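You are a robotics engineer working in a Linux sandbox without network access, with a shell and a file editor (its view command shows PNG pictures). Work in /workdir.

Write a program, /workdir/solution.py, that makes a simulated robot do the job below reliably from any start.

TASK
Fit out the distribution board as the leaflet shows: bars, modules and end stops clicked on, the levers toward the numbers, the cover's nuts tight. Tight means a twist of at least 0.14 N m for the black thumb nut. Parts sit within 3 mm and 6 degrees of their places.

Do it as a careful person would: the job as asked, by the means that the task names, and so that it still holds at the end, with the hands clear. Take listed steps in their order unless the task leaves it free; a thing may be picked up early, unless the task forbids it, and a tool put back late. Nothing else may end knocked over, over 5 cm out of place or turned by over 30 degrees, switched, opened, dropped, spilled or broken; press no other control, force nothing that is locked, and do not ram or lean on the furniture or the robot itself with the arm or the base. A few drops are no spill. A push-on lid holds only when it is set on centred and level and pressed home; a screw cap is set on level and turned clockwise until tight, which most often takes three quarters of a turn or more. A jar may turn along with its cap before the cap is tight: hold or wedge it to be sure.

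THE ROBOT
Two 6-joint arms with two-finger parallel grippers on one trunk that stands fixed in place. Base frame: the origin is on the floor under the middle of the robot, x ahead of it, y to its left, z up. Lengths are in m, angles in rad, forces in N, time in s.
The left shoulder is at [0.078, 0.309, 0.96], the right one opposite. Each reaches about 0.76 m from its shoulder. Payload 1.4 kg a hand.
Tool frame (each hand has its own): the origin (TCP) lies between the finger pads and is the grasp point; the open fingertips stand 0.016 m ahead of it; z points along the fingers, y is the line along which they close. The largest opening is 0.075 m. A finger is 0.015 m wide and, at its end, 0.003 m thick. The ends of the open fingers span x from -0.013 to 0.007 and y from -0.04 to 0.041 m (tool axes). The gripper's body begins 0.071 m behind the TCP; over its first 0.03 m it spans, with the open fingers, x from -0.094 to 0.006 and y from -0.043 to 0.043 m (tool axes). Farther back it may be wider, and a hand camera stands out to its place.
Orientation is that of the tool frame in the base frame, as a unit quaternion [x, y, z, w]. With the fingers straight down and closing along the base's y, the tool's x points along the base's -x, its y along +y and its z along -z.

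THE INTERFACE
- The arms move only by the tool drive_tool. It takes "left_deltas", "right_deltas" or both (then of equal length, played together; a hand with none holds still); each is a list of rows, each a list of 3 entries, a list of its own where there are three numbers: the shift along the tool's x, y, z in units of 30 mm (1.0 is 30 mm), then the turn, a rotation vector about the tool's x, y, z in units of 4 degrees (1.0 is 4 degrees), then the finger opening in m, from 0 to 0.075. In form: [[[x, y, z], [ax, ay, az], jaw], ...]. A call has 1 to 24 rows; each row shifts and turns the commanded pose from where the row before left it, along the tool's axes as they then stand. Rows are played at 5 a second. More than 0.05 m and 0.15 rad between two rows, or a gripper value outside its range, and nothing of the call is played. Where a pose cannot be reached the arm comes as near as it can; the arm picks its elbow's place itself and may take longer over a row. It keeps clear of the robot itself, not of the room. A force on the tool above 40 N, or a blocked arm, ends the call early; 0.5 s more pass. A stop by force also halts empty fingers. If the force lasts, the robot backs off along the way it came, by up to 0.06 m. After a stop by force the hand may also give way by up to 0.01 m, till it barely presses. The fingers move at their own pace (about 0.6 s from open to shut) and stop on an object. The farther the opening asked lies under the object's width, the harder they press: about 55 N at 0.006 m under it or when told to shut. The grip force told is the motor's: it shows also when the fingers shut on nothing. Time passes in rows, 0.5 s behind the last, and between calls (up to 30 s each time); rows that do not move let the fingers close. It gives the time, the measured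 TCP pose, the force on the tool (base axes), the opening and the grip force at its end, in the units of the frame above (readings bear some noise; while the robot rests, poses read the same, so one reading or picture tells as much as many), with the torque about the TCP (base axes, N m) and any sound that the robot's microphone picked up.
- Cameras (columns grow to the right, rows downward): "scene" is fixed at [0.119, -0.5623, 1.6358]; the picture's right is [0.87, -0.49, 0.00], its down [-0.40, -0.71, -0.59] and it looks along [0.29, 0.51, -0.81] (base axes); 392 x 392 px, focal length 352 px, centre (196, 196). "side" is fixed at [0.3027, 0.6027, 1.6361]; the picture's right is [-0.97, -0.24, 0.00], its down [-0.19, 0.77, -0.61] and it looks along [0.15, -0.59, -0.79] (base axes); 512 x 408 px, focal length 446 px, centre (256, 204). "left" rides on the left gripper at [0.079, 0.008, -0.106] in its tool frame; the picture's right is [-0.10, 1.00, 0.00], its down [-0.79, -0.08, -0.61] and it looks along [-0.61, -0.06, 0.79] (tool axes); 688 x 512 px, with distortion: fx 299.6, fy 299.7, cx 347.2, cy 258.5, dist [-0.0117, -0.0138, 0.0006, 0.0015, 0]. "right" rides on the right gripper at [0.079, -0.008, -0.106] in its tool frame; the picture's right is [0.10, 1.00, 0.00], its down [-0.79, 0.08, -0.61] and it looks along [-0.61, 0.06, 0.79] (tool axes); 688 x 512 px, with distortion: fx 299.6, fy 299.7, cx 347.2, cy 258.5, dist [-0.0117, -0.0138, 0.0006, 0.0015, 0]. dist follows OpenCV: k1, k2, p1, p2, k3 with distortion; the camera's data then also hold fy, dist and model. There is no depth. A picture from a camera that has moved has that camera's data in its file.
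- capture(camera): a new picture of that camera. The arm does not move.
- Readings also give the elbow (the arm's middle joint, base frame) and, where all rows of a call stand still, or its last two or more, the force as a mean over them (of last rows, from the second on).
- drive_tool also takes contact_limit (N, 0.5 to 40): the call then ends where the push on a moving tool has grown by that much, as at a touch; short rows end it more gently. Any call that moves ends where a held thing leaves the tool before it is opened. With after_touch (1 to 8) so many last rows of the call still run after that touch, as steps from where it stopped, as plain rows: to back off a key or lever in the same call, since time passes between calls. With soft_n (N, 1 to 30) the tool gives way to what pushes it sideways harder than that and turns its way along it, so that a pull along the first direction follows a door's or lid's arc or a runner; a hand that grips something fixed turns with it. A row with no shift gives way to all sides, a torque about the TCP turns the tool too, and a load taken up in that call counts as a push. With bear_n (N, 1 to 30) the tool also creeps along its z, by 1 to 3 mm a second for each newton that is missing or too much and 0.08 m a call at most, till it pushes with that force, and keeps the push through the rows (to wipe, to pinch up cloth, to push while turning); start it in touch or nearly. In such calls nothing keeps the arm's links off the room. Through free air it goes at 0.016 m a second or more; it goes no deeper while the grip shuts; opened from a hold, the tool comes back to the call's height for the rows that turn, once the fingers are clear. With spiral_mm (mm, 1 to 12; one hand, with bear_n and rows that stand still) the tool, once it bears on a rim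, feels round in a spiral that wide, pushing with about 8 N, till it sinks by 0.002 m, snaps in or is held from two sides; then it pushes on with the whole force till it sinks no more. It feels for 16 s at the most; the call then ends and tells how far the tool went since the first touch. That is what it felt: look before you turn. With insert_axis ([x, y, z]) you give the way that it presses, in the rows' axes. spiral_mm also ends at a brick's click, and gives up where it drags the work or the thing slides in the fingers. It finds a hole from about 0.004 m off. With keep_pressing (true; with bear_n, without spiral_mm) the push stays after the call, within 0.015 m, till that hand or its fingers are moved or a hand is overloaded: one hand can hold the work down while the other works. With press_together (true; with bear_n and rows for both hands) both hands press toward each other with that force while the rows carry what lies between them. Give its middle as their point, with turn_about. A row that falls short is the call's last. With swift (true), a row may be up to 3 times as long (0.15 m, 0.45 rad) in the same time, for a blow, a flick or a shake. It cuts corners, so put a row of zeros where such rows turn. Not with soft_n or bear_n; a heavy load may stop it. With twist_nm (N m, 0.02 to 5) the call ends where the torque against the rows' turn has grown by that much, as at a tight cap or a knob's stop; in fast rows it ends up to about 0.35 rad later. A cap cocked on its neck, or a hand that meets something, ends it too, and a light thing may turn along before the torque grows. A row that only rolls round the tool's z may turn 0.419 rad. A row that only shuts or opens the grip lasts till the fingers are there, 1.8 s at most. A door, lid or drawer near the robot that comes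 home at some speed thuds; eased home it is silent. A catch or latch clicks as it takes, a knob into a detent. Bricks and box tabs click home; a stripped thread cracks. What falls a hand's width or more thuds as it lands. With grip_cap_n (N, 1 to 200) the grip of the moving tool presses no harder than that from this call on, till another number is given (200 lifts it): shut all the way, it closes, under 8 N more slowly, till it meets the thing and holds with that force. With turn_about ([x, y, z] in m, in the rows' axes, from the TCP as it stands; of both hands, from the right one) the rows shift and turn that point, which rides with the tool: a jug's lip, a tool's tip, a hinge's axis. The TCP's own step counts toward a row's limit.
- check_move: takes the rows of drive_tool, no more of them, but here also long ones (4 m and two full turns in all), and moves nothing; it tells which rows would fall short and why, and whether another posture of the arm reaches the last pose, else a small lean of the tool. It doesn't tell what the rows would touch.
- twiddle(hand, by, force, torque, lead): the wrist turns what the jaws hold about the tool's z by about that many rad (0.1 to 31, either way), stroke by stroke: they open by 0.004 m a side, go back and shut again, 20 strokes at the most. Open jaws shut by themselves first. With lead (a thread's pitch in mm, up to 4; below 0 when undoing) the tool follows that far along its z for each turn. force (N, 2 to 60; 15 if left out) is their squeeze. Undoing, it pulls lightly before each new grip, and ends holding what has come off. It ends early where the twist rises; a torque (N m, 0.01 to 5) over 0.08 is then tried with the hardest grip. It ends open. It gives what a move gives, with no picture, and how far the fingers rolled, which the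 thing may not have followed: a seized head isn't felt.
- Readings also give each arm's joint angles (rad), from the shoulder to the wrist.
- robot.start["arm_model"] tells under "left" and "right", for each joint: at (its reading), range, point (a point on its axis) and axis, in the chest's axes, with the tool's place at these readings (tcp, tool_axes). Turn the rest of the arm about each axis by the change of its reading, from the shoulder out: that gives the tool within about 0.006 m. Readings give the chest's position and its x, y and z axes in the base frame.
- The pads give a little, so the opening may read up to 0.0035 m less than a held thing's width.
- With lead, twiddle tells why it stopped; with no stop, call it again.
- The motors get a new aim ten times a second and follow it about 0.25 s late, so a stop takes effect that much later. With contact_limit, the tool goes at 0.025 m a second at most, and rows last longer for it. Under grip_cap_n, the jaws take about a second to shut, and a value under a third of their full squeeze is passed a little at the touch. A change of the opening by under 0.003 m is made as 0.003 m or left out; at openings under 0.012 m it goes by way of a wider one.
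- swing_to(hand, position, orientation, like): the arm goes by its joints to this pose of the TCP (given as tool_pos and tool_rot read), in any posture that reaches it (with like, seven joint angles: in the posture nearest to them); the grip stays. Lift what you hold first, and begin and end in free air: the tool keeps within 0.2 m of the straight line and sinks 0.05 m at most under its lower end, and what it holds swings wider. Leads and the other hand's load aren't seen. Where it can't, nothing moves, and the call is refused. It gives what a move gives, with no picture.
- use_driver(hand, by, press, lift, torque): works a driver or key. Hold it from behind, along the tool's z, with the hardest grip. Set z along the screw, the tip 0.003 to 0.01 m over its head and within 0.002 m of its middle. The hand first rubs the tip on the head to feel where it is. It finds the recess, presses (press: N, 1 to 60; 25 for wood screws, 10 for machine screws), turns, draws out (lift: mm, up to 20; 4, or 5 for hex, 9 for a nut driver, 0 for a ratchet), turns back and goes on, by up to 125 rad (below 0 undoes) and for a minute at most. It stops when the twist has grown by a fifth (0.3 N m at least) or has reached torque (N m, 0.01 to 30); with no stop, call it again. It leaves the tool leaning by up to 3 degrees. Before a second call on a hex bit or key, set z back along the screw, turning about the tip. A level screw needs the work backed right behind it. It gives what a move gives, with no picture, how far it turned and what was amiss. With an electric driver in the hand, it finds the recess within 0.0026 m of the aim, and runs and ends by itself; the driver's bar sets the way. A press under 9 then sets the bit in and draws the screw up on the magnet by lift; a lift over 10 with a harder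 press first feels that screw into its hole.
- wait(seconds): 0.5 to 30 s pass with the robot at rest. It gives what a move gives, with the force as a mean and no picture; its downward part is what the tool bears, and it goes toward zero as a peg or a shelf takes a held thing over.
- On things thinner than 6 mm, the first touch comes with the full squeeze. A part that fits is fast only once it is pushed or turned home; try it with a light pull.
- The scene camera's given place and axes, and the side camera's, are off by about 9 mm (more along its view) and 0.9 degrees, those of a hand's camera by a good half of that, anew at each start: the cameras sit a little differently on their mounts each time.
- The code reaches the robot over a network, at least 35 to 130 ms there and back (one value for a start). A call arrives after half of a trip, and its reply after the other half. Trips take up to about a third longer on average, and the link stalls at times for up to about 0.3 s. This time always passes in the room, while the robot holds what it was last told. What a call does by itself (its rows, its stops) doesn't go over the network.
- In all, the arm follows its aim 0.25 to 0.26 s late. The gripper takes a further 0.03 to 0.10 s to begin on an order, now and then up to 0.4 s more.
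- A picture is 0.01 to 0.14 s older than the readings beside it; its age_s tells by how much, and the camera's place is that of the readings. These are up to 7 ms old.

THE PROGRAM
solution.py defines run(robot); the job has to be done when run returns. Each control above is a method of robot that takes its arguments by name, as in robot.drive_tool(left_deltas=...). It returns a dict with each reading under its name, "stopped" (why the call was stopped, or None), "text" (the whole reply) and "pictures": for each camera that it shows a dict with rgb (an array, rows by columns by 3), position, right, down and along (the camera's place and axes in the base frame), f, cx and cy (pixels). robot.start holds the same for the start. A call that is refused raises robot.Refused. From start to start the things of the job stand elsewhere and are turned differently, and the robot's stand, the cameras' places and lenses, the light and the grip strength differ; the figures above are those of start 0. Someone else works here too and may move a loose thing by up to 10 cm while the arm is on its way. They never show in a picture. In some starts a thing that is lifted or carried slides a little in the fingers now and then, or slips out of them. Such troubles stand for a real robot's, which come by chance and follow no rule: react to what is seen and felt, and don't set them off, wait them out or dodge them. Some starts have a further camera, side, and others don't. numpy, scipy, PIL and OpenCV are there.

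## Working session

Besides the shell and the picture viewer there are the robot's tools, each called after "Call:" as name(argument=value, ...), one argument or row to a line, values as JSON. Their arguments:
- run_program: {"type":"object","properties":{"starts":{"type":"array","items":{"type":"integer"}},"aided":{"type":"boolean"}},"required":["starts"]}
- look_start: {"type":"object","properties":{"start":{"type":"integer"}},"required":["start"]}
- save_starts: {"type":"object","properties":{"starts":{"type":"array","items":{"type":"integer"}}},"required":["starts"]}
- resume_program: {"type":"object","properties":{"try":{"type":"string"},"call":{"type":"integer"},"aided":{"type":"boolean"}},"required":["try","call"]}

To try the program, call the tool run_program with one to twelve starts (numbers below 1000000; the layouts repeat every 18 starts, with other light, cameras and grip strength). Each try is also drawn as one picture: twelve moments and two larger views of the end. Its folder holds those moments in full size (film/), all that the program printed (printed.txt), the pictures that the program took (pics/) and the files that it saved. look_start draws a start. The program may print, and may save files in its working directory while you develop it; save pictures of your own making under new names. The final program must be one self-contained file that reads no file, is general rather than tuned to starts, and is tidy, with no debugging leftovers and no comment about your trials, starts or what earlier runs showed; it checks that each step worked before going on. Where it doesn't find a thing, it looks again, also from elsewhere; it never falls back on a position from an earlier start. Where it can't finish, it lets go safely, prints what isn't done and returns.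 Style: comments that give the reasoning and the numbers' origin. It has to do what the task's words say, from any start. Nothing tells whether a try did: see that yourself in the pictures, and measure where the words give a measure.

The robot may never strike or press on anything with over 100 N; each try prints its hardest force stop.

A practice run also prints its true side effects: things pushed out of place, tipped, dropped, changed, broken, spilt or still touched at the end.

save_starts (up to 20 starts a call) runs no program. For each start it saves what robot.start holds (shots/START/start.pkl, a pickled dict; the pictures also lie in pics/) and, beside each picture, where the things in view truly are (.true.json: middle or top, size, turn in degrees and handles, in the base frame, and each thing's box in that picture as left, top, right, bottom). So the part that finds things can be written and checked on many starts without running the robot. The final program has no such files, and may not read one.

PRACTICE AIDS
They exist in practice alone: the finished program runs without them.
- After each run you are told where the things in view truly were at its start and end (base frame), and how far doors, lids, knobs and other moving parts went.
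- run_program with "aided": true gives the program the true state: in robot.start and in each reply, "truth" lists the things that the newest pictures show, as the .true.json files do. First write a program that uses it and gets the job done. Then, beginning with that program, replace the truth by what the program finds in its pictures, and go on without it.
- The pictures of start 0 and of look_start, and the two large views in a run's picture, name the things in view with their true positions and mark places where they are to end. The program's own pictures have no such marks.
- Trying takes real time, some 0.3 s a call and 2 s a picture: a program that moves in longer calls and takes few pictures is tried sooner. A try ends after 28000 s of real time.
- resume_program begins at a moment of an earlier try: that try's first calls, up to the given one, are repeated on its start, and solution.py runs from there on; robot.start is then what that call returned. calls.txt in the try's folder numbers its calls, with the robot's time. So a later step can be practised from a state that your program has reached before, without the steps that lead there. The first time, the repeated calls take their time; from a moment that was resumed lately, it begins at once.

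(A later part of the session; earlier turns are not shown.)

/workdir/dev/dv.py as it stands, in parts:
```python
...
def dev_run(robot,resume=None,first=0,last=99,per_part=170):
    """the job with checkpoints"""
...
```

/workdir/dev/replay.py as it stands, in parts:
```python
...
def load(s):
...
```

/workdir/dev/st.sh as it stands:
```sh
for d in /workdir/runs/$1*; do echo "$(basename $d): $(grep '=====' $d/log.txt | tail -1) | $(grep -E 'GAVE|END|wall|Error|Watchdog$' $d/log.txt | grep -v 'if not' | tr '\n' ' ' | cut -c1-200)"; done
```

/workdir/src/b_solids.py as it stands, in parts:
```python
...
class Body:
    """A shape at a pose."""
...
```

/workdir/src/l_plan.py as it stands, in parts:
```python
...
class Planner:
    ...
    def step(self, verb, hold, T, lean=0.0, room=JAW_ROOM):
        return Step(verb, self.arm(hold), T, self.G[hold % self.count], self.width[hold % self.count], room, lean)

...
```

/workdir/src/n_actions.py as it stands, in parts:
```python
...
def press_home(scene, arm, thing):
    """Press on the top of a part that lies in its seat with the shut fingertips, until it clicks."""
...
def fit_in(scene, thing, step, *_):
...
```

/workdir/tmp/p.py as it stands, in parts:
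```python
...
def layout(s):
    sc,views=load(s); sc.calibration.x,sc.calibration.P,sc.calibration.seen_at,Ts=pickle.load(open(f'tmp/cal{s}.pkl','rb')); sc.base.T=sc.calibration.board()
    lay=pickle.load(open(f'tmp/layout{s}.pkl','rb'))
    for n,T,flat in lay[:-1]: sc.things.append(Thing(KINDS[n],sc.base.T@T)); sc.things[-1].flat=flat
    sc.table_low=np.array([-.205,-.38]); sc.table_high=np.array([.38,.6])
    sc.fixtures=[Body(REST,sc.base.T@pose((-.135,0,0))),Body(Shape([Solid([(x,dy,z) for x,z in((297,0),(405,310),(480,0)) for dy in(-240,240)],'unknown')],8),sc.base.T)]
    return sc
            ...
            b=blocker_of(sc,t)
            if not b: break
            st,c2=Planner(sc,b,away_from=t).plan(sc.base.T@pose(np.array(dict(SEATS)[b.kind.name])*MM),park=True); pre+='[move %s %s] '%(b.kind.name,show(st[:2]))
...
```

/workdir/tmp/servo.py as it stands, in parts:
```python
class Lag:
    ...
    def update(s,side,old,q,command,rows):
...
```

```bash
cd /workdir && sed -i "s/'unknown')\],8),sc.base.T)\]/'unknown')],8),sc.base.T),Body(PLATFORM,np.eye(4))]/" tmp/p.py && sed -i 's/if not b: break$/if not b and (d:=P.drag(0)): pre+="rash "; t.T=d.T; continue\n            if not b: break/' tmp/p.py && (python tmp/t.py 2 6 8 9 2>&1 | cut -c1-250 > tmp/o1.txt; python tmp/p.py 0 1 2 3 4 2>&1 | cut -c1-900 >> tmp/o1.txt) & (cd /workdir; sleep 2; python tmp/p.py 5 6 7 8 9 10 11 2>&1 | cut -c1-900 > tmp/o2.txt); wait; cat /workdir/tmp/o1.txt /workdir/tmp/o2.txt
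```

```text
2 43s bubar_:1.34 MISSING [] [-0.204 -0.38 ] [-134.894    0.722]
   scale 1.001 []
6 42s bubar_:1.30 thnut:1.16 MISSING [] [-0.204 -0.38 ] [-135.058   -0.973]
   scale 1.000 []
8 52s bubar_:1.33 MISSING [] [-0.204 -0.38 ] [-135.102    1.256]
   scale 1.001 []
9 45s bubar_:1.13 MISSING [] [-0.204 -0.38 ] [-134.829    0.789]
   scale 1.001 []
0 35s leker: piR40/46 ofR37/46 taL43/46 ofL57/46 taR35/45 fiR20/45 4.0 | entop: drag60/34 piL30/48 ofL55/48 taR64/10 seR20/10 piL50/48 fiL50/48 4.7 | entop: drag160/30 piR10/48 ofR54/48 taL48/10 seL30/10 piR20/48 fiR20/48 3.9 | bubar: piL0/20 ofL67/20 taR35/6 fiR20/6 2.5
1 36s catry: drag80/44 piL40/32 seL40/32 piR0/14 fiR0/14 1.7 | match: drag199/49 piL0/46 seL0/46 piL50/45 seL40/45 piR20/45 fiR20/45 3.9 | entop: piL0/48 ofL24/48 taR68/10 seR10/10 piL50/48 fiL50/48 4.4 | entop: drag100/39 piR30/35 ofR53/35 taL50/48 seL10/48 piR10/48 fiR10/48 3.5 | bubar: piR0/12 seR0/12 piL0/20 ofL47/20 taR44/6 fiR10/6 3.8
2 40s park: piR11/12! seR0/12 piL0/20 ofL47/20 taR44/6 fiR10/6 6.7 | leker: drag39/30 piR50/45 seR40/45 piR20/45 fiR20/45 1.7 | entop: drag59/40 piL40/35 ofL69/35 taR54/48 seR0/48 piL50/48 fiL50/48 4.8 | entop: piR30/35 ofR60/35 taL71/48 seL40/48 piR10/48 fiR10/48 3.9 | bubar: piL10/20 ofL45/20 taR44/6 fiR10/6 2.6
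3 30s blbar: piL0/22 ofL47/22 taR49/12 fiR41/12 5.1 | grbar: piR20/22 ofR52/22 taL45/12 seL10/12 piR20/12 fiR21/12 5.5 | match: [move green breaker piL40/45 seL40/45] drag79/54 piL50/46 ofL49/46 taR49/45 fiR40/45 2.7 | leker: drag39/29 piR50/45 fiR40/45 1.7 | blule: drag200/55 piR20/45 seR20/45 piL30/45 seL60/45 piR10/45 fiR10/45 3.3 | entop: piL30/35 seL30/35 piR0/35 ofR57/35 taL83/48 fiL50/48 4.9 | bubar: piR0/12! seR0/12 piL0/20 ofL47/20 taR44/6 fiR10/6 4.5
4 32s entop: piL0/48 seL0/48 piR0/35 ofR57/35 taL83/48 fiL50/48 4.5 | bubar: piR0/20 ofR45/20 taL53/6 fiL20/6 2.8
5 45s catry: drag39/24 piR30/32 seR30/32 piR0/14 fiR0/14 1.6 | match: drag40/40 piL50/45 seL40/45 piL10/45 fiL10/45 1.4 | entop: piL30/35 ofL55/35 taR53/48 seR20/48 piL50/48 fiL50/48 4.7 | bubar: piL0/20 ofL47/20 taR44/6 fiR10/6 2.1
6 48s park: piL11/20 seL10/20 piL0/20 ofL47/20 taR44/6 fiR10/6 4.2 | leker: drag120/35 piR10/46 ofR81/46 taL18/45 fiL20/45 2.6 | bubar: piL0/20 ofL47/20 taR44/6 fiR10/6 2.6
7 42s match: piL50/46! ofL49/46 taR45/45 fiR30/45 4.2 | entop: piL0/48 seL0/48 piR0/35 ofR57/35 taL83/48 fiL50/48 4.4 | entop: drag40/24 piR30/48 ofR68/48 taL48/10 seL30/10 piR20/48 fiR20/48 3.8 | bubar: piR2/6 fiR0/6 0.9
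8 47s park: piL14/18 seL0/18 piL0/20 ofL47/20 taR44/6 fiR10/6 4.1 | leker: drag60/35 piR40/46 ofR54/46 taL32/36 seL10/36 piL20/45 fiL20/45 3.3 | entop: piL0/48 seL0/48 piR0/35 ofR71/35 taL69/48 fiL50/48 4.4 | bubar: piL0/20 ofL46/20 taR48/6 fiR0/6 2.5
9 41s park: piR12/12! seR10/12 piL0/20 ofL47/20 taR44/6 fiR10/6 5.1 | blbar: drag59/20 piL0/22 ofL47/22 taR49/12 fiR40/12 2.9 | entop: piL40/35 ofL69/35 taR54/48 seR0/48 piL50/48 fiL50/48 4.8 | bubar: piL10/20 ofL45/20 taR44/6 fiR10/6 2.6
10 31s entop: piL40/35 ofL53/35 taR61/48 seR30/48 piL50/48 fiL50/48 5.0 | entop: drag100/40 piR30/48 ofR68/48 taL48/10 seL30/10 piR20/48 fiR20/48 4.0 | bubar: piL20/18 fiL20/18 1.1
11 31s entop: piL0/48 seL0/48 piR0/35 ofR57/35 taL83/48 fiL50/48 4.4 | entop: drag120/29 piR30/48 ofR68/48 taL48/10 seL30/10 piR10/48 fiR10/48 3.6 | bubar: piR10/6 fiR10/6 1.2
```

```bash
cd /workdir && cat > solution.py <<'EOF'
import sys; sys.path.insert(0,'/workdir/dev'); import build; lib=build.load(); globals().update({k:v for k,v in vars(lib).items() if not k.startswith('__')})
lib.DEBUG=1
def fit2(scene,thing,step,*a):
    fit_in(scene,thing,step,*a)
    if thing.shape is BUSBAR and thing.fitted:
        arm=step.arm; arm.clicked=False; press_home(scene,arm,Body(thing.shape,thing.T)); print('   * BUSBAR press',arm.clicked)
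lib.ACTIONS['fit']=fit2
@logged
def run(robot): dev_run(robot,per_part=260)
EOF
free -m; df -h /workdir | tail -1; du -sh runs
```

```text
               total        used        free      shared  buff/cache   available
Mem:            3984         365        3423          13         428        3619
Swap:              0           0           0
/dev/vda        252G  4.0G   78G   5% /
2.4G	runs
```

Call:
run_program(
  starts=[100,101,102,103,104,105,106,107,108,109],
  aided=true,
)

```text
start 100: the program ran to its end; ended at 1853 s after 1084 calls; force stops 0; side effects: none; picture: runs/047_start100/film.png
truly, at the start (base frame, m): black cable entry middle [0.539, 0.339, 0.751], turned -157.0 degrees; black cable entry middle [0.39, -0.407, 0.751], turned 16.0 degrees; copper busbar middle [0.385, 0.003, 0.75], turned 74.0 degrees; board cover middle [0.675, -0.031, 0.771], turned -92.0 degrees; wide red main switch middle [0.412, 0.317, 0.758], turned -144.0 degrees; wide black leakage breaker middle [0.668, -0.305, 0.758], turned 89.0 degrees; yellow band breaker middle [0.577, 0.149, 0.778], turned -88.0 degrees; blue band breaker middle [0.439, 0.221, 0.778], turned -78.0 degrees; blue band breaker middle [0.533, -0.293, 0.778], turned -90.0 degrees; red band breaker middle [0.377, -0.224, 0.778], turned -102.0 degrees; green band breaker middle [0.587, 0.235, 0.778], turned -65.0 degrees; red band breaker middle [0.42, 0.144, 0.778], turned -91.0 degrees; green band breaker middle [0.365, -0.321, 0.778], turned -118.0 degrees; plain blank module middle [0.582, -0.382, 0.775], turned -101.0 degrees; grey end stop middle [0.708, 0.269, 0.745], turned -76.0 degrees; black thumb nut middle [0.298, 0.146, 0.747], turned -84.0 degrees
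truly, at the end (base frame, m): black cable entry middle [0.407, 0.02, 0.755], turned 90.0 degrees; black cable entry middle [0.407, -0.101, 0.755], turned 90.0 degrees; copper busbar middle [0.449, -0.067, 0.796], turned -90.0 degrees; board cover middle [0.486, -0.04, 0.797], turned -90.0 degrees; wide red main switch middle [0.485, 0.05, 0.785], turned -90.0 degrees; wide black leakage breaker middle [0.485, 0.014, 0.785], turned -90.0 degrees; yellow band breaker middle [0.485, -0.013, 0.785], turned -90.0 degrees; blue band breaker middle [0.485, -0.031, 0.785], turned -90.0 degrees; blue band breaker middle [0.485, -0.049, 0.785], turned -89.0 degrees; red band breaker middle [0.485, -0.067, 0.785], turned -90.0 degrees; green band breaker middle [0.485, -0.121, 0.785], turned -90.0 degrees; red band breaker middle [0.485, -0.103, 0.785], turned -90.0 degrees; green band breaker middle [0.485, -0.085, 0.785], turned -90.0 degrees; plain blank module middle [0.485, -0.139, 0.782], turned 90.0 degrees; grey end stop middle [0.485, -0.153, 0.767], turned 90.0 degrees; black thumb nut middle [0.485, 0.093, 0.817], turned -109.0 degrees

start 101: the program ran to its end; ended at 1646 s after 1024 calls; force stops 0; side effects: none; picture: runs/047_start101/film.png
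truly, at the start (base frame, m): black cable entry middle [0.698, 0.19, 0.751], turned 124.0 degrees; black cable entry middle [0.478, -0.363, 0.751], turned 86.0 degrees; copper busbar middle [0.35, -0.04, 0.755], turned -90.0 degrees; board cover middle [0.67, -0.038, 0.771], turned -89.0 degrees; wide red main switch middle [0.326, 0.3, 0.758], turned -175.0 degrees; wide black leakage breaker middle [0.61, -0.351, 0.758], turned 119.0 degrees; yellow band breaker middle [0.536, 0.161, 0.778], turned -108.0 degrees; blue band breaker middle [0.405, 0.203, 0.778], turned -80.0 degrees; blue band breaker middle [0.573, -0.289, 0.778], turned -91.0 degrees; red band breaker middle [0.425, -0.238, 0.778], turned -83.0 degrees; green band breaker middle [0.527, 0.243, 0.778], turned -94.0 degrees; red band breaker middle [0.416, 0.151, 0.778], turned -100.0 degrees; green band breaker middle [0.444, -0.291, 0.778], turned -95.0 degrees; plain blank module middle [0.334, -0.331, 0.749], turned -134.0 degrees; grey end stop middle [0.423, 0.363, 0.745], turned 1.0 degrees; black thumb nut middle [0.493, 0.342, 0.747], turned -53.0 degrees
truly, at the end (base frame, m): black cable entry middle [0.407, 0.02, 0.755], turned 90.0 degrees; black cable entry middle [0.407, -0.1, 0.755], turned -90.0 degrees; copper busbar middle [0.448, -0.068, 0.796], turned -90.0 degrees; board cover middle [0.485, -0.04, 0.797], turned -90.0 degrees; wide red main switch middle [0.485, 0.05, 0.785], turned -90.0 degrees; wide black leakage breaker middle [0.485, 0.014, 0.785], turned -90.0 degrees; yellow band breaker middle [0.485, -0.013, 0.785], turned -90.0 degrees; blue band breaker middle [0.485, -0.031, 0.785], turned -90.0 degrees; blue band breaker middle [0.485, -0.049, 0.785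], turned -90.0 degrees; red band breaker middle [0.485, -0.067, 0.785], turned -90.0 degrees; green band breaker middle [0.485, -0.121, 0.785], turned -90.0 degrees; red band breaker middle [0.485, -0.103, 0.785], turned -90.0 degrees; green band breaker middle [0.485, -0.085, 0.785], turned -90.0 degrees; plain blank module middle [0.485, -0.139, 0.782], turned -90.0 degrees; grey end stop middle [0.485, 0.073, 0.767], turned -89.0 degrees; black thumb nut middle [0.485, 0.093, 0.817], turned -89.0 degrees

start 102: the program ran to its end; ended at 1364 s after 888 calls; force stops 0; side effects: none; picture: runs/047_start102/film.png
truly, at the start (base frame, m): black cable entry middle [0.417, 0.271, 0.751], turned 177.0 degrees; black cable entry middle [0.707, -0.274, 0.751], turned -149.0 degrees; copper busbar middle [0.35, -0.04, 0.755], turned -90.0 degrees; board cover middle [0.668, -0.031, 0.771], turned -86.0 degrees; wide red main switch middle [0.309, 0.291, 0.758], turned -9.0 degrees; wide black leakage breaker middle [0.391, -0.381, 0.758], turned -51.0 degrees; yellow band breaker middle [0.538, 0.168, 0.778], turned -84.0 degrees; blue band breaker middle [0.428, 0.219, 0.778], turned -105.0 degrees; blue band breaker middle [0.546, -0.233, 0.778], turned -68.0 degrees; red band breaker middle [0.446, -0.247, 0.778], turned -93.0 degrees; green band breaker middle [0.555, 0.226, 0.778], turned -99.0 degrees; red band breaker middle [0.426, 0.161, 0.778], turned -88.0 degrees; green band breaker middle [0.444, -0.284, 0.778], turned -87.0 degrees; plain blank module middle [0.558, -0.331, 0.749], turned -52.0 degrees; grey end stop middle [0.678, 0.309, 0.745], turned 100.0 degrees; black thumb nut middle [0.356, 0.204, 0.747], turned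 12.0 degrees
truly, at the end (base frame, m): black cable entry middle [0.407, 0.02, 0.755], turned 90.0 degrees; black cable entry middle [0.407, -0.1, 0.755], turned 90.0 degrees; copper busbar middle [0.35, -0.04, 0.755], turned -90.0 degrees; board cover middle [0.668, -0.031, 0.771], turned -86.0 degrees; wide red main switch middle [0.485, 0.05, 0.785], turned -90.0 degrees; wide black leakage breaker middle [0.485, 0.014, 0.785], turned -90.0 degrees; yellow band breaker middle [0.485, -0.013, 0.785], turned -90.0 degrees; blue band breaker middle [0.485, -0.031, 0.785], turned -90.0 degrees; blue band breaker middle [0.485, -0.049, 0.785], turned -90.0 degrees; red band breaker middle [0.485, -0.067, 0.785], turned -90.0 degrees; green band breaker middle [0.485, -0.085, 0.785], turned -90.0 degrees; red band breaker middle [0.322, -0.382, 0.778], turned 89.0 degrees; green band breaker middle [0.485, -0.106, 0.785], turned -90.0 degrees; plain blank module middle [0.558, -0.331, 0.749], turned -52.0 degrees; grey end stop middle [0.678, 0.309, 0.745], turned 100.0 degrees; black thumb nut middle [0.356, 0.204, 0.747], turned 12.0 degrees

start 103: the program ran to its end; ended at 1329 s after 880 calls; force stops 0; side effects: board stop1 is still touched; picture: runs/047_start103/film.png
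truly, at the start (base frame, m): black cable entry middle [0.629, 0.179, 0.751], turned 105.0 degrees; black cable entry middle [0.647, -0.359, 0.751], turned 116.0 degrees; copper busbar middle [0.437, 0.124, 0.743], turned -180.0 degrees; board cover middle [0.678, -0.04, 0.771], turned -90.0 degrees; wide red main switch middle [0.713, 0.192, 0.758], turned 18.0 degrees; wide black leakage breaker middle [0.51, -0.357, 0.758], turned 155.0 degrees; yellow band breaker middle [0.534, 0.157, 0.778], turned -86.0 degrees; blue band breaker middle [0.393, 0.217, 0.778], turned -99.0 degrees; blue band breaker middle [0.532, -0.268, 0.778], turned -95.0 degrees; red band breaker middle [0.414, -0.213, 0.778], turned -93.0 degrees; green band breaker middle [0.522, 0.244, 0.778], turned -85.0 degrees; red band breaker middle [0.404, 0.151, 0.778], turned -74.0 degrees; green band breaker middle [0.428, -0.29, 0.778], turned -92.0 degrees; plain blank module middle [0.603, -0.264, 0.775], turned 1.0 degrees; grey end stop middle [0.527, 0.352, 0.745], turned -33.0 degrees; black thumb nut middle [0.606, 0.324, 0.747], turned -135.0 degrees
truly, at the end (base frame, m): black cable entry middle [0.407, 0.02, 0.755], turned 90.0 degrees; black cable entry middle [0.407, -0.1, 0.755], turned -90.0 degrees; copper busbar middle [0.437, 0.124, 0.743], turned -180.0 degrees; board cover middle [0.678, -0.04, 0.771], turned -90.0 degrees; wide red main switch middle [0.485, 0.05, 0.785], turned -90.0 degrees; wide black leakage breaker middle [0.485, 0.014, 0.785], turned -90.0 degrees; yellow band breaker middle [0.485, -0.013, 0.785], turned -90.0 degrees; blue band breaker middle [0.485, -0.031, 0.785], turned -90.0 degrees; blue band breaker middle [0.485, -0.049, 0.785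], turned -90.0 degrees; red band breaker middle [0.485, -0.067, 0.785], turned -90.0 degrees; green band breaker middle [0.485, -0.121, 0.785], turned -90.0 degrees; red band breaker middle [0.485, -0.103, 0.785], turned -90.0 degrees; green band breaker middle [0.485, -0.085, 0.785], turned -90.0 degrees; plain blank module middle [0.485, -0.139, 0.782], turned 90.0 degrees; grey end stop middle [0.321, -0.303, 0.76], turned 91.0 degrees; black thumb nut middle [0.606, 0.324, 0.747], turned -135.0 degrees
EXC

start 104: the program ran to its end; ended at 1647 s after 964 calls; force stops 0; side effects: none; picture: runs/047_start104/film.png
truly, at the start (base frame, m): black cable entry middle [0.35, 0.311, 0.751], turned 126.0 degrees; black cable entry middle [0.535, -0.368, 0.751], turned -76.0 degrees; copper busbar middle [0.3, -0.081, 0.743], turned -95.0 degrees; board cover middle [0.67, -0.051, 0.771], turned -88.0 degrees; wide red main switch middle [0.535, 0.374, 0.758], turned -7.0 degrees; wide black leakage breaker middle [0.658, -0.353, 0.758], turned 0.0 degrees; yellow band breaker middle [0.547, 0.14, 0.778], turned -102.0 degrees; blue band breaker middle [0.397, 0.247, 0.778], turned -111.0 degrees; blue band breaker middle [0.544, -0.29, 0.778], turned -94.0 degrees; red band breaker middle [0.408, -0.211, 0.778], turned -100.0 degrees; green band breaker middle [0.547, 0.209, 0.778], turned -103.0 degrees; red band breaker middle [0.435, 0.163, 0.778], turned -73.0 degrees; green band breaker middle [0.443, -0.276, 0.778], turned -66.0 degrees; plain blank module middle [0.545, -0.235, 0.775], turned -92.0 degrees; grey end stop middle [0.637, 0.199, 0.745], turned -122.0 degrees; black thumb nut middle [0.439, 0.397, 0.747], turned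 118.0 degrees
truly, at the end (base frame, m): black cable entry middle [0.407, 0.019, 0.755], turned 90.0 degrees; black cable entry middle [0.407, -0.1, 0.755], turned 90.0 degrees; copper busbar middle [0.448, -0.068, 0.796], turned 90.0 degrees; board cover middle [0.486, -0.04, 0.797], turned -90.0 degrees; wide red main switch middle [0.485, 0.05, 0.785], turned -90.0 degrees; wide black leakage breaker middle [0.485, 0.014, 0.785], turned -90.0 degrees; yellow band breaker middle [0.485, -0.013, 0.785], turned -90.0 degrees; blue band breaker middle [0.485, -0.031, 0.785], turned -90.0 degrees; blue band breaker middle [0.485, -0.049, 0.785], turned -90.0 degrees; red band breaker middle [0.485, -0.067, 0.785], turned -90.0 degrees; green band breaker middle [0.485, -0.121, 0.785], turned -90.0 degrees; red band breaker middle [0.485, -0.103, 0.785], turned -90.0 degrees; green band breaker middle [0.485, -0.085, 0.785], turned -90.0 degrees; plain blank module middle [0.485, -0.139, 0.782], turned -90.0 degrees; grey end stop middle [0.485, 0.073, 0.767], turned 91.0 degrees; black thumb nut middle [0.485, 0.093, 0.817], turned 89.0 degrees

start 105: the program ran to its end; ended at 1601 s after 1112 calls; force stops 0; side effects: board stop1 is still touched; picture: runs/047_start105/film.png
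truly, at the start (base frame, m): black cable entry middle [0.524, 0.325, 0.751], turned -3.0 degrees; black cable entry middle [0.659, -0.326, 0.751], turned 147.0 degrees; copper busbar middle [0.35, 0.01, 0.755], turned -90.0 degrees; board cover middle [0.67, 0.026, 0.771], turned -86.0 degrees; wide red main switch middle [0.703, 0.251, 0.758], turned -23.0 degrees; wide black leakage breaker middle [0.573, -0.285, 0.758], turned 112.0 degrees; yellow band breaker middle [0.549, 0.221, 0.778], turned -94.0 degrees; blue band breaker middle [0.444, 0.271, 0.778], turned -91.0 degrees; blue band breaker middle [0.647, -0.19, 0.778], turned -73.0 degrees; red band breaker middle [0.368, -0.187, 0.778], turned -93.0 degrees; green band breaker middle [0.547, 0.28, 0.778], turned -106.0 degrees; red band breaker middle [0.445, 0.216, 0.778], turned -76.0 degrees; green band breaker middle [0.5, -0.208, 0.778], turned -96.0 degrees; plain blank module middle [0.441, -0.344, 0.749], turned 177.0 degrees; grey end stop middle [0.556, 0.385, 0.745], turned 114.0 degrees; black thumb nut middle [0.385, 0.323, 0.747], turned 81.0 degrees
truly, at the end (base frame, m): black cable entry middle [0.407, 0.07, 0.755], turned -90.0 degrees; black cable entry middle [0.407, -0.051, 0.755], turned -90.0 degrees; copper busbar middle [0.35, 0.01, 0.755], turned -90.0 degrees; board cover middle [0.67, 0.026, 0.771], turned -86.0 degrees; wide red main switch middle [0.485, 0.1, 0.785], turned -90.0 degrees; wide black leakage breaker middle [0.485, 0.064, 0.785], turned -90.0 degrees; yellow band breaker middle [0.485, 0.037, 0.785], turned -90.0 degrees; blue band breaker middle [0.485, 0.019, 0.785], turned -90.0 degrees; blue band breaker middle [0.485, 0.001, 0.785], turned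 -91.0 degrees; red band breaker middle [0.485, -0.017, 0.785], turned -91.0 degrees; green band breaker middle [0.485, -0.071, 0.785], turned -90.0 degrees; red band breaker middle [0.485, -0.053, 0.785], turned -90.0 degrees; green band breaker middle [0.485, -0.035, 0.785], turned -90.0 degrees; plain blank module middle [0.485, -0.089, 0.782], turned -91.0 degrees; grey end stop middle [0.586, 0.447, 0.745], turned 113.0 degrees; black thumb nut middle [0.385, 0.323, 0.747], turned 81.0 degrees
EXC

start 106: the program ran to its end; ended at 1629 s after 969 calls; force stops 0; side effects: none; picture: runs/047_start106/film.png
truly, at the start (base frame, m): black cable entry middle [0.696, 0.343, 0.751], turned -38.0 degrees; black cable entry middle [0.46, -0.254, 0.751], turned -107.0 degrees; copper busbar middle [0.35, 0.01, 0.755], turned -90.0 degrees; board cover middle [0.688, 0.011, 0.771], turned -90.0 degrees; wide red main switch middle [0.517, 0.393, 0.758], turned -176.0 degrees; wide black leakage breaker middle [0.575, -0.304, 0.758], turned -60.0 degrees; yellow band breaker middle [0.588, 0.189, 0.778], turned -96.0 degrees; blue band breaker middle [0.564, 0.298, 0.778], turned -93.0 degrees; blue band breaker middle [0.545, -0.24, 0.778], turned -89.0 degrees; red band breaker middle [0.425, -0.194, 0.778], turned -91.0 degrees; green band breaker middle [0.473, 0.251, 0.778], turned -105.0 degrees; red band breaker middle [0.412, 0.198, 0.778], turned -100.0 degrees; green band breaker middle [0.382, -0.264, 0.778], turned -90.0 degrees; plain blank module middle [0.527, -0.177, 0.749], turned 153.0 degrees; grey end stop middle [0.679, 0.224, 0.745], turned 99.0 degrees; black thumb nut middle [0.357, 0.326, 0.747], turned 121.0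 degrees
truly, at the end (base frame, m): black cable entry middle [0.407, 0.07, 0.755], turned -90.0 degrees; black cable entry middle [0.407, -0.05, 0.755], turned -90.0 degrees; copper busbar middle [0.449, -0.018, 0.796], turned -90.0 degrees; board cover middle [0.486, 0.01, 0.797], turned -90.0 degrees; wide red main switch middle [0.485, 0.1, 0.785], turned -90.0 degrees; wide black leakage breaker middle [0.485, 0.064, 0.785], turned -90.0 degrees; yellow band breaker middle [0.485, 0.037, 0.785], turned -90.0 degrees; blue band breaker middle [0.485, 0.019, 0.785], turned -90.0 degrees; blue band breaker middle [0.485, 0.001, 0.785], turned -90.0 degrees; red band breaker middle [0.485, -0.017, 0.785], turned -90.0 degrees; green band breaker middle [0.485, -0.071, 0.785], turned -90.0 degrees; red band breaker middle [0.485, -0.053, 0.785], turned -89.0 degrees; green band breaker middle [0.485, -0.035, 0.785], turned -90.0 degrees; plain blank module middle [0.485, -0.089, 0.782], turned -90.0 degrees; grey end stop middle [0.485, -0.103, 0.767], turned 90.0 degrees; black thumb nut middle [0.485, 0.143, 0.817], turned 90.0 degrees

start 107: the program ran to its end; ended at 651 s after 387 calls; force stops 0; side effects: none; picture: runs/047_start107/film.png
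truly, at the start (base frame, m): black cable entry middle [0.343, 0.105, 0.751], turned -138.0 degrees; black cable entry middle [0.446, -0.351, 0.751], turned 168.0 degrees; copper busbar middle [0.523, 0.006, 0.749], turned -85.0 degrees; board cover middle [0.676, -0.031, 0.771], turned -89.0 degrees; wide red main switch middle [0.747, 0.276, 0.758], turned 58.0 degrees; wide black leakage breaker middle [0.744, -0.324, 0.758], turned -104.0 degrees; yellow band breaker middle [0.578, 0.16, 0.778], turned -72.0 degrees; blue band breaker middle [0.443, 0.252, 0.778], turned -103.0 degrees; blue band breaker middle [0.542, -0.336, 0.778], turned -88.0 degrees; red band breaker middle [0.477, -0.242, 0.778], turned -76.0 degrees; green band breaker middle [0.603, 0.225, 0.778], turned -110.0 degrees; red band breaker middle [0.405, 0.172, 0.778], turned -111.0 degrees; green band breaker middle [0.438, -0.29, 0.778], turned -88.0 degrees; plain blank module middle [0.342, -0.359, 0.749], turned -132.0 degrees; grey end stop middle [0.603, 0.346, 0.745], turned -31.0 degrees; black thumb nut middle [0.333, 0.331, 0.747], turned -117.0 degrees
truly, at the end (base frame, m): black cable entry middle [0.407, 0.02, 0.755], turned -90.0 degrees; black cable entry middle [0.407, -0.101, 0.755], turned -90.0 degrees; copper busbar middle [0.402, 0.444, 0.743], turned -32.0 degrees; board cover middle [0.676, -0.031, 0.771], turned -89.0 degrees; wide red main switch middle [0.485, 0.05, 0.785], turned -90.0 degrees; wide black leakage breaker middle [0.485, 0.014, 0.785], turned -90.0 degrees; yellow band breaker middle [0.514, 0.252, 0.778], turned 177.0 degrees; blue band breaker middle [0.443, 0.252, 0.778], turned -103.0 degrees; blue band breaker middle [0.542, -0.336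, 0.778], turned -88.0 degrees; red band breaker middle [0.477, -0.242, 0.778], turned -76.0 degrees; green band breaker middle [0.603, 0.225, 0.778], turned -110.0 degrees; red band breaker middle [0.405, 0.172, 0.778], turned -111.0 degrees; green band breaker middle [0.438, -0.29, 0.778], turned -88.0 degrees; plain blank module middle [0.342, -0.359, 0.749], turned -132.0 degrees; grey end stop middle [0.603, 0.346, 0.745], turned -31.0 degrees; black thumb nut middle [0.333, 0.331, 0.747], turned -117.0 degrees

start 108: the program ran to its end; ended at 1787 s after 1121 calls; force stops 0; side effects: none; picture: runs/047_start108/film.png
truly, at the start (base frame, m): black cable entry middle [0.532, 0.367, 0.751], turned 145.0 degrees; black cable entry middle [0.541, -0.219, 0.751], turned 108.0 degrees; copper busbar middle [0.313, 0.073, 0.743], turned 101.0 degrees; board cover middle [0.676, -0.035, 0.771], turned -90.0 degrees; wide red main switch middle [0.365, 0.316, 0.758], turned -139.0 degrees; wide black leakage breaker middle [0.715, -0.26, 0.758], turned -85.0 degrees; yellow band breaker middle [0.575, 0.161, 0.778], turned -102.0 degrees; blue band breaker middle [0.343, 0.208, 0.778], turned -68.0 degrees; blue band breaker middle [0.594, -0.281, 0.778], turned -103.0 degrees; red band breaker middle [0.461, -0.242, 0.778], turned -87.0 degrees; green band breaker middle [0.472, 0.216, 0.778], turned -72.0 degrees; red band breaker middle [0.443, 0.141, 0.778], turned -90.0 degrees; green band breaker middle [0.424, -0.332, 0.778], turned -103.0 degrees; plain blank module middle [0.581, -0.366, 0.749], turned 35.0 degrees; grey end stop middle [0.691, 0.212, 0.745], turned -42.0 degrees; black thumb nut middle [0.381, 0.091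, 0.747], turned 96.0 degrees
truly, at the end (base frame, m): black cable entry middle [0.407, 0.02, 0.755], turned 90.0 degrees; black cable entry middle [0.407, -0.1, 0.755], turned -90.0 degrees; copper busbar middle [0.448, -0.068, 0.796], turned 90.0 degrees; board cover middle [0.486, -0.04, 0.797], turned -90.0 degrees; wide red main switch middle [0.485, 0.05, 0.785], turned -91.0 degrees; wide black leakage breaker middle [0.485, 0.014, 0.785], turned -90.0 degrees; yellow band breaker middle [0.485, -0.013, 0.785], turned -90.0 degrees; blue band breaker middle [0.485, -0.031, 0.785], turned -90.0 degrees; blue band breaker middle [0.485, -0.049, 0.785], turned -90.0 degrees; red band breaker middle [0.485, -0.067, 0.785], turned -90.0 degrees; green band breaker middle [0.485, -0.121, 0.785], turned -90.0 degrees; red band breaker middle [0.485, -0.103, 0.785], turned -90.0 degrees; green band breaker middle [0.485, -0.085, 0.785], turned -90.0 degrees; plain blank module middle [0.485, -0.139, 0.782], turned -90.0 degrees; grey end stop middle [0.485, 0.073, 0.767], turned 90.0 degrees; black thumb nut middle [0.485, 0.093, 0.817], turned 67.0 degrees

start 109: the program ran to its end; ended at 1414 s after 888 calls; force stops 0; side effects: none; picture: runs/047_start109/film.png
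truly, at the start (base frame, m): black cable entry middle [0.709, 0.123, 0.751], turned 103.0 degrees; black cable entry middle [0.395, -0.213, 0.751], turned -79.0 degrees; copper busbar middle [0.382, -0.064, 0.743], turned -85.0 degrees; board cover middle [0.671, -0.08, 0.771], turned -86.0 degrees; wide red main switch middle [0.766, 0.205, 0.758], turned 4.0 degrees; wide black leakage breaker middle [0.35, -0.415, 0.758], turned 59.0 degrees; yellow band breaker middle [0.552, 0.113, 0.778], turned -97.0 degrees; blue band breaker middle [0.443, 0.15, 0.778], turned -79.0 degrees; blue band breaker middle [0.542, -0.379, 0.778], turned -70.0 degrees; red band breaker middle [0.466, -0.286, 0.778], turned -64.0 degrees; green band breaker middle [0.543, 0.203, 0.778], turned -100.0 degrees; red band breaker middle [0.431, 0.101, 0.778], turned -98.0 degrees; green band breaker middle [0.362, -0.319, 0.778], turned -106.0 degrees; plain blank module middle [0.605, -0.282, 0.749], turned 4.0 degrees; grey end stop middle [0.498, 0.302, 0.745], turned 114.0 degrees; black thumb nut middle [0.394, 0.238, 0.747], turned 45.0 degrees
truly, at the end (base frame, m): black cable entry middle [0.407, -0.15, 0.755], turned -90.0 degrees; black cable entry middle [0.407, -0.03, 0.755], turned -90.0 degrees; copper busbar middle [0.382, -0.064, 0.743], turned -85.0 degrees; board cover middle [0.671, -0.08, 0.771], turned -86.0 degrees; wide red main switch middle [0.485, 0.0, 0.785], turned -90.0 degrees; wide black leakage breaker middle [0.485, -0.036, 0.785], turned -91.0 degrees; yellow band breaker middle [0.485, -0.063, 0.785], turned -91.0 degrees; blue band breaker middle [0.485, -0.081, 0.785], turned -91.0 degrees; blue band breaker middle [0.485, -0.099, 0.785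], turned -90.0 degrees; red band breaker middle [0.485, -0.117, 0.785], turned -90.0 degrees; green band breaker middle [0.485, -0.171, 0.785], turned -90.0 degrees; red band breaker middle [0.485, -0.153, 0.785], turned -90.0 degrees; green band breaker middle [0.485, -0.135, 0.785], turned -90.0 degrees; plain blank module middle [0.622, -0.281, 0.749], turned -4.0 degrees; grey end stop middle [0.498, 0.302, 0.745], turned 114.0 degrees; black thumb nut middle [0.394, 0.238, 0.747], turned 45.0 degrees
```

```bash
cd /workdir; bash dev/st.sh 047
```

```text
047_start100: ===== 19 thumb nut | END t=1852 calls 1084 wall 2978 cpu 218 
047_start101: ===== 19 thumb nut | END t=1646 calls 1024 wall 2780 cpu 215 
047_start102: ===== 11 red breaker | GAVE UP red breaker END t=1364 calls 888 wall 2402 cpu 260 
047_start103: ===== 14 end stop | lib.Watchdog wall 2264 cpu 218 
047_start104: ===== 19 thumb nut | END t=1647 calls 964 wall 2715 cpu 219 
047_start105: ===== 14 end stop | lib.Watchdog wall 2694 cpu 297 
047_start106: ===== 19 thumb nut | END t=1629 calls 969 wall 2655 cpu 194 
047_start107: ===== 6 yellow breaker | GAVE UP yellow breaker END t=651 calls 387 wall 1312 cpu 212 
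047_start108: ===== 19 thumb nut | END t=1787 calls 1121 wall 3070 cpu 206 
047_start109: ===== 13 blank module | GAVE UP blank module END t=1414 calls 888 wall 2242 cpu 282 
```

View /workdir/runs/047_start100/film.png

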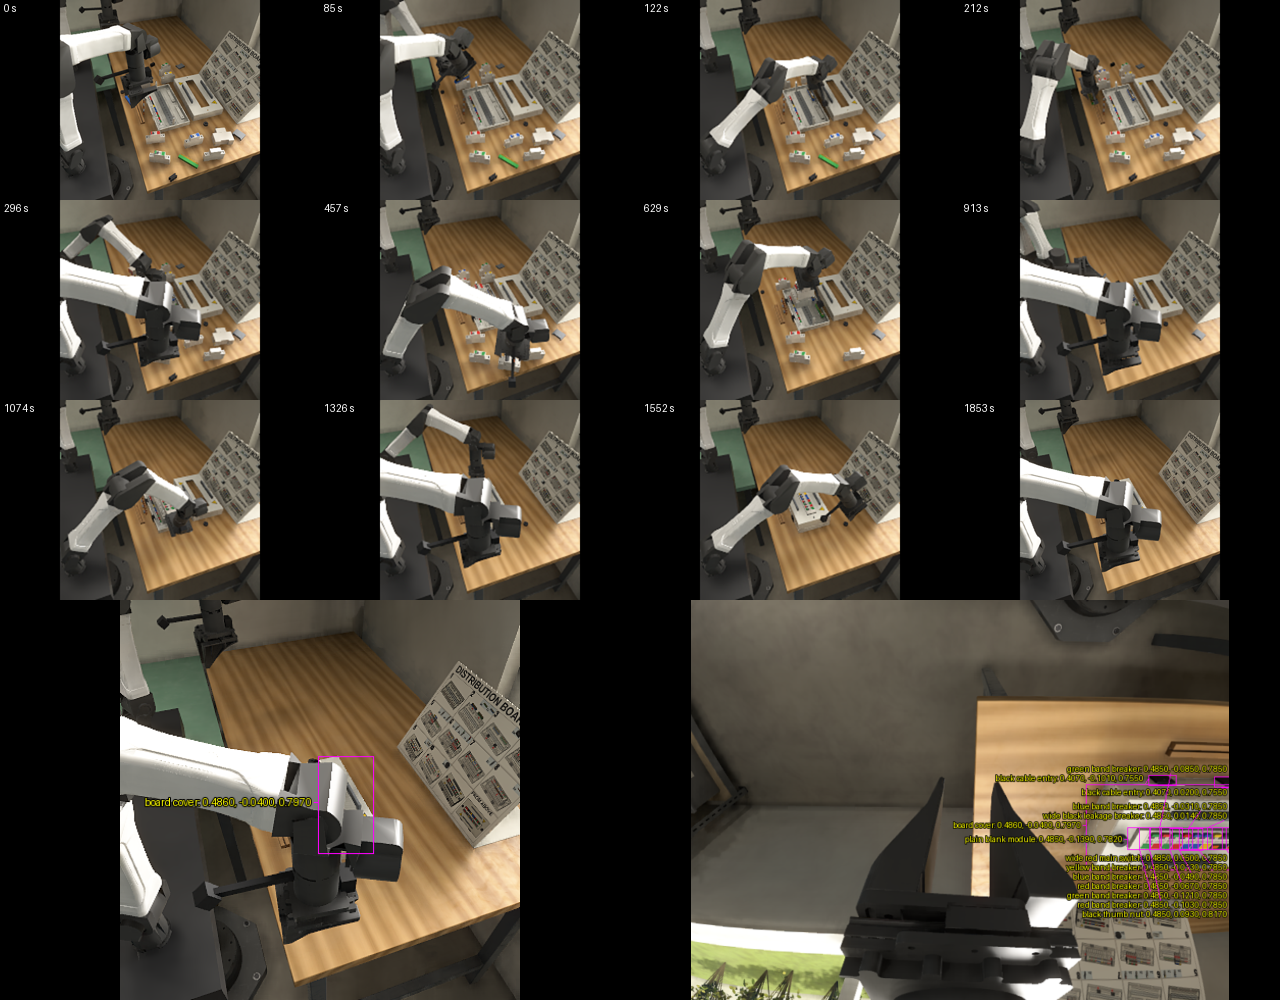

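```bash
cd /workdir && grep -h "BUSBAR press\|pressed home" runs/047*/log.txt; for s in 100 101 102 103 104 105 106 107 108 109; do echo "## $s"; grep -E "^[a-z]+( [a-z]+)?: |pop|thud|out of reach|leant|slid|stopped|reconsidered" runs/047_start$s/log.txt | cut -c1-130 | uniq -c | head -24; done
```

```text
   * pressed home True
   * pressed home True
   * BUSBAR press False
   * BUSBAR press False
   * pressed home True
   * BUSBAR press False
   * BUSBAR press False
   * BUSBAR press False
## 100
      1    * slid [-0.4 -0.1 -0.1][ 0.7  1.4 -0.9] 0.67 0.77
      1    [call 409 drive_tool] None {'heard': 'snap, pop'}
      1    * slid [ 2.6  0.1 -2.6][-1.6 -0.9 -1.2] 0.56 0.72
      1    * slid [-2.9  0.2  1.5][-0.4  0.1 -0.6] 0.49 0.70
      1    * slid [-1.1 -0.3  0.7][0.9 0.1 0.3] 0.77 0.89
      1 busbar: the busbar is not where it was
      1    [call 934 drive_tool] stopped in row 5 (left hand): the torque grew by the amount asked; the commanded pose is now the measured
      1    [call 941 drive_tool] stopped in row 3 (left hand): the torque grew by the amount asked; the commanded pose is now the measured
      1    [call 1071 drive_tool] stopped in row 4 (right hand): the torque grew by the amount asked; the commanded pose is now the measur
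      1    [call 1078 drive_tool] stopped in row 3 (right hand): the torque grew by the amount asked; the commanded pose is now the measur
## 101
      2 main switch: no free way for the right arm
      1    * slid [-1.   0.1  0.8][-0.7 -0.9 -0.8] 0.58 0.71
      1    * slid [-5.4  0.  -0.1][0.3 0.6 0.1] 0.47 0.80
      1    [call 844 drive_tool] stopped in row 6 (left hand): the torque grew by the amount asked; the commanded pose is now the measured
      1    [call 850 drive_tool] stopped in row 2 (left hand): the torque grew by the amount asked; the commanded pose is now the measured
      1    [call 1009 drive_tool] stopped in row 5 (right hand): the torque grew by the amount asked; the commanded pose is now the measur
      1    [call 1018 drive_tool] stopped in row 3 (right hand): the torque grew by the amount asked; the commanded pose is now the measur
## 102
      1    reconsidered leakage breaker leakage breaker 1.5865786433488085
      1    [call 38 drive_tool] stopped in row 6 (left hand): the held thing left the tool; the commanded pose is now the measured one {'s
      1 blue bar: the blue bar has slipped from the left hand
      1 cable entry: the cable entry is not where it was
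      1 cable entry: the fingers do not get round the cable entry
      1 leakage breaker: the fingers do not get round the leakage breaker
      1    [call 482 drive_tool] stopped in row 8 (right hand): the held thing left the tool; the commanded pose is now the measured one {
      1 blue breaker: the blue breaker has slipped from the right hand
      1    [call 510 drive_tool] stopped in row 8 (right hand): the held thing left the tool; the commanded pose is now the measured one {
      1 blue breaker: the blue breaker has slipped from the right hand
      1 green breaker: the green breaker is not where it was
      2 green breaker: something is in the way of the green breaker
      1    * slid [ 3.3 -0.2 -0.1][-1.7  7.9  1. ] 0.21 0.74
      4 red breaker: something is in the way of the red breaker
      1    * slid [-2.9  0.5  5. ][ 1.  23.3 -0.4] 0.21 0.67
      1    * slid [-1.1 -0.1 -0. ][ 0.2 -9.5  0.4] 0.66 0.77
      3 red breaker: something is in the way of the red breaker
      1    * slid [-0.7 -0.1 -2. ][  0.4 -11.3   0.7] 0.59 0.78
      2 red breaker: something is in the way of the red breaker
      1    * slid [-3.5 -0.   3.5][ -0.2 -10.4  -0.6] 0.64 0.85
## 103
      1    * slid [ 2.   0.1 -0.8][-0.7  2.6 -0.4] 0.53 0.64
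      3 main switch: the main switch is not where it was
      1    * slid [0.8 0.  1. ][ 1.  -7.5  0.4] 0.46 0.78
      1    * slid [ 2.5 -0.   8.7][-0.4 -0.9 -0.5] 0.20 0.71
      2 end stop: the end stop does not go in
## 104
      1    [call 847 drive_tool] stopped in row 5 (left hand): the torque grew by the amount asked; the commanded pose is now the measured
      1    [call 856 drive_tool] stopped in row 3 (left hand): the torque grew by the amount asked; the commanded pose is now the measured
      1    [call 952 drive_tool] stopped in row 8 (right hand): the torque grew by the amount asked; the commanded pose is now the measure
      1    [call 958 drive_tool] stopped in row 3 (right hand): the torque grew by the amount asked; the commanded pose is now the measure
## 105
      1    reconsidered main switch main switch 1.7662822910482587
      1    * slid [ 2.5 -1.  18.6][ 2.8  1.  -0.5] 0.11 0.87
      1    [call 274 drive_tool] stopped in row 1 (left hand): the held thing left the tool; the commanded pose is now the measured one {'
      1 main switch: the main switch has slipped from the left hand
      7 leakage breaker: the fingers do not get round the leakage breaker
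      3 blue breaker: the fingers do not get round the blue breaker
      1 end stop: the end stop is not where it was
      3 end stop: the end stop does not go in
## 106
      1    [call 828 drive_tool] stopped in row 5 (left hand): the torque grew by the amount asked; the commanded pose is now the measured
      1    [call 837 drive_tool] stopped in row 3 (left hand): the torque grew by the amount asked; the commanded pose is now the measured
      1    [call 955 drive_tool] stopped in row 7 (right hand): the torque grew by the amount asked; the commanded pose is now the measure
      1    [call 963 drive_tool] stopped in row 3 (right hand): the torque grew by the amount asked; the commanded pose is now the measure
## 107
      1    reconsidered leakage breaker leakage breaker 1.400268814760856
      1 blue bar: the jaws have missed the busbar
      1    [call 287 drive_tool] stopped in row 10 (left hand): the held thing left the tool; the commanded pose is now the measured one {
      1 yellow breaker: the yellow breaker has slipped from the left hand
      1 yellow breaker: the yellow breaker is not where it was
      1 yellow breaker: there is no way to bring the yellow breaker to its seat
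## 108
      1    reconsidered leakage breaker leakage breaker 1.6246007805278635
      1    [call 861 drive_tool] stopped in row 4 (left hand): the torque grew by the amount asked; the commanded pose is now the measured
      1    [call 870 drive_tool] stopped in row 3 (left hand): the torque grew by the amount asked; the commanded pose is now the measured
      1 thumb nut: the thumb nut does not go in
      1    [call 1106 drive_tool] stopped in row 4 (right hand): the torque grew by the amount asked; the commanded pose is now the measur
      1    [call 1115 drive_tool] stopped in row 3 (right hand): the torque grew by the amount asked; the commanded pose is now the measur
## 109
      5 cable entry: the cable entry is not where it was
      1 main switch: the main switch is not where it was
      1    reconsidered main switch main switch 1.7468398678617654
      2 main switch: the main switch is not where it was
      1    * slid [ 4.9 -0.2  4.9][ 0.1  0.2 -0.1] 0.25 0.67
      1    [call 721 drive_tool] stopped in row 4 (left hand): the held thing left the tool; the commanded pose is now the measured one {'
      1 green breaker: the green breaker has slipped from the left hand
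      1 green breaker: the green breaker does not get down to the table
      1    * slid [ 5.1  0.2 17.7][-0.  -1.  -0.2] 0.36 0.79
      9 blank module: the fingers do not get round the blank module
```

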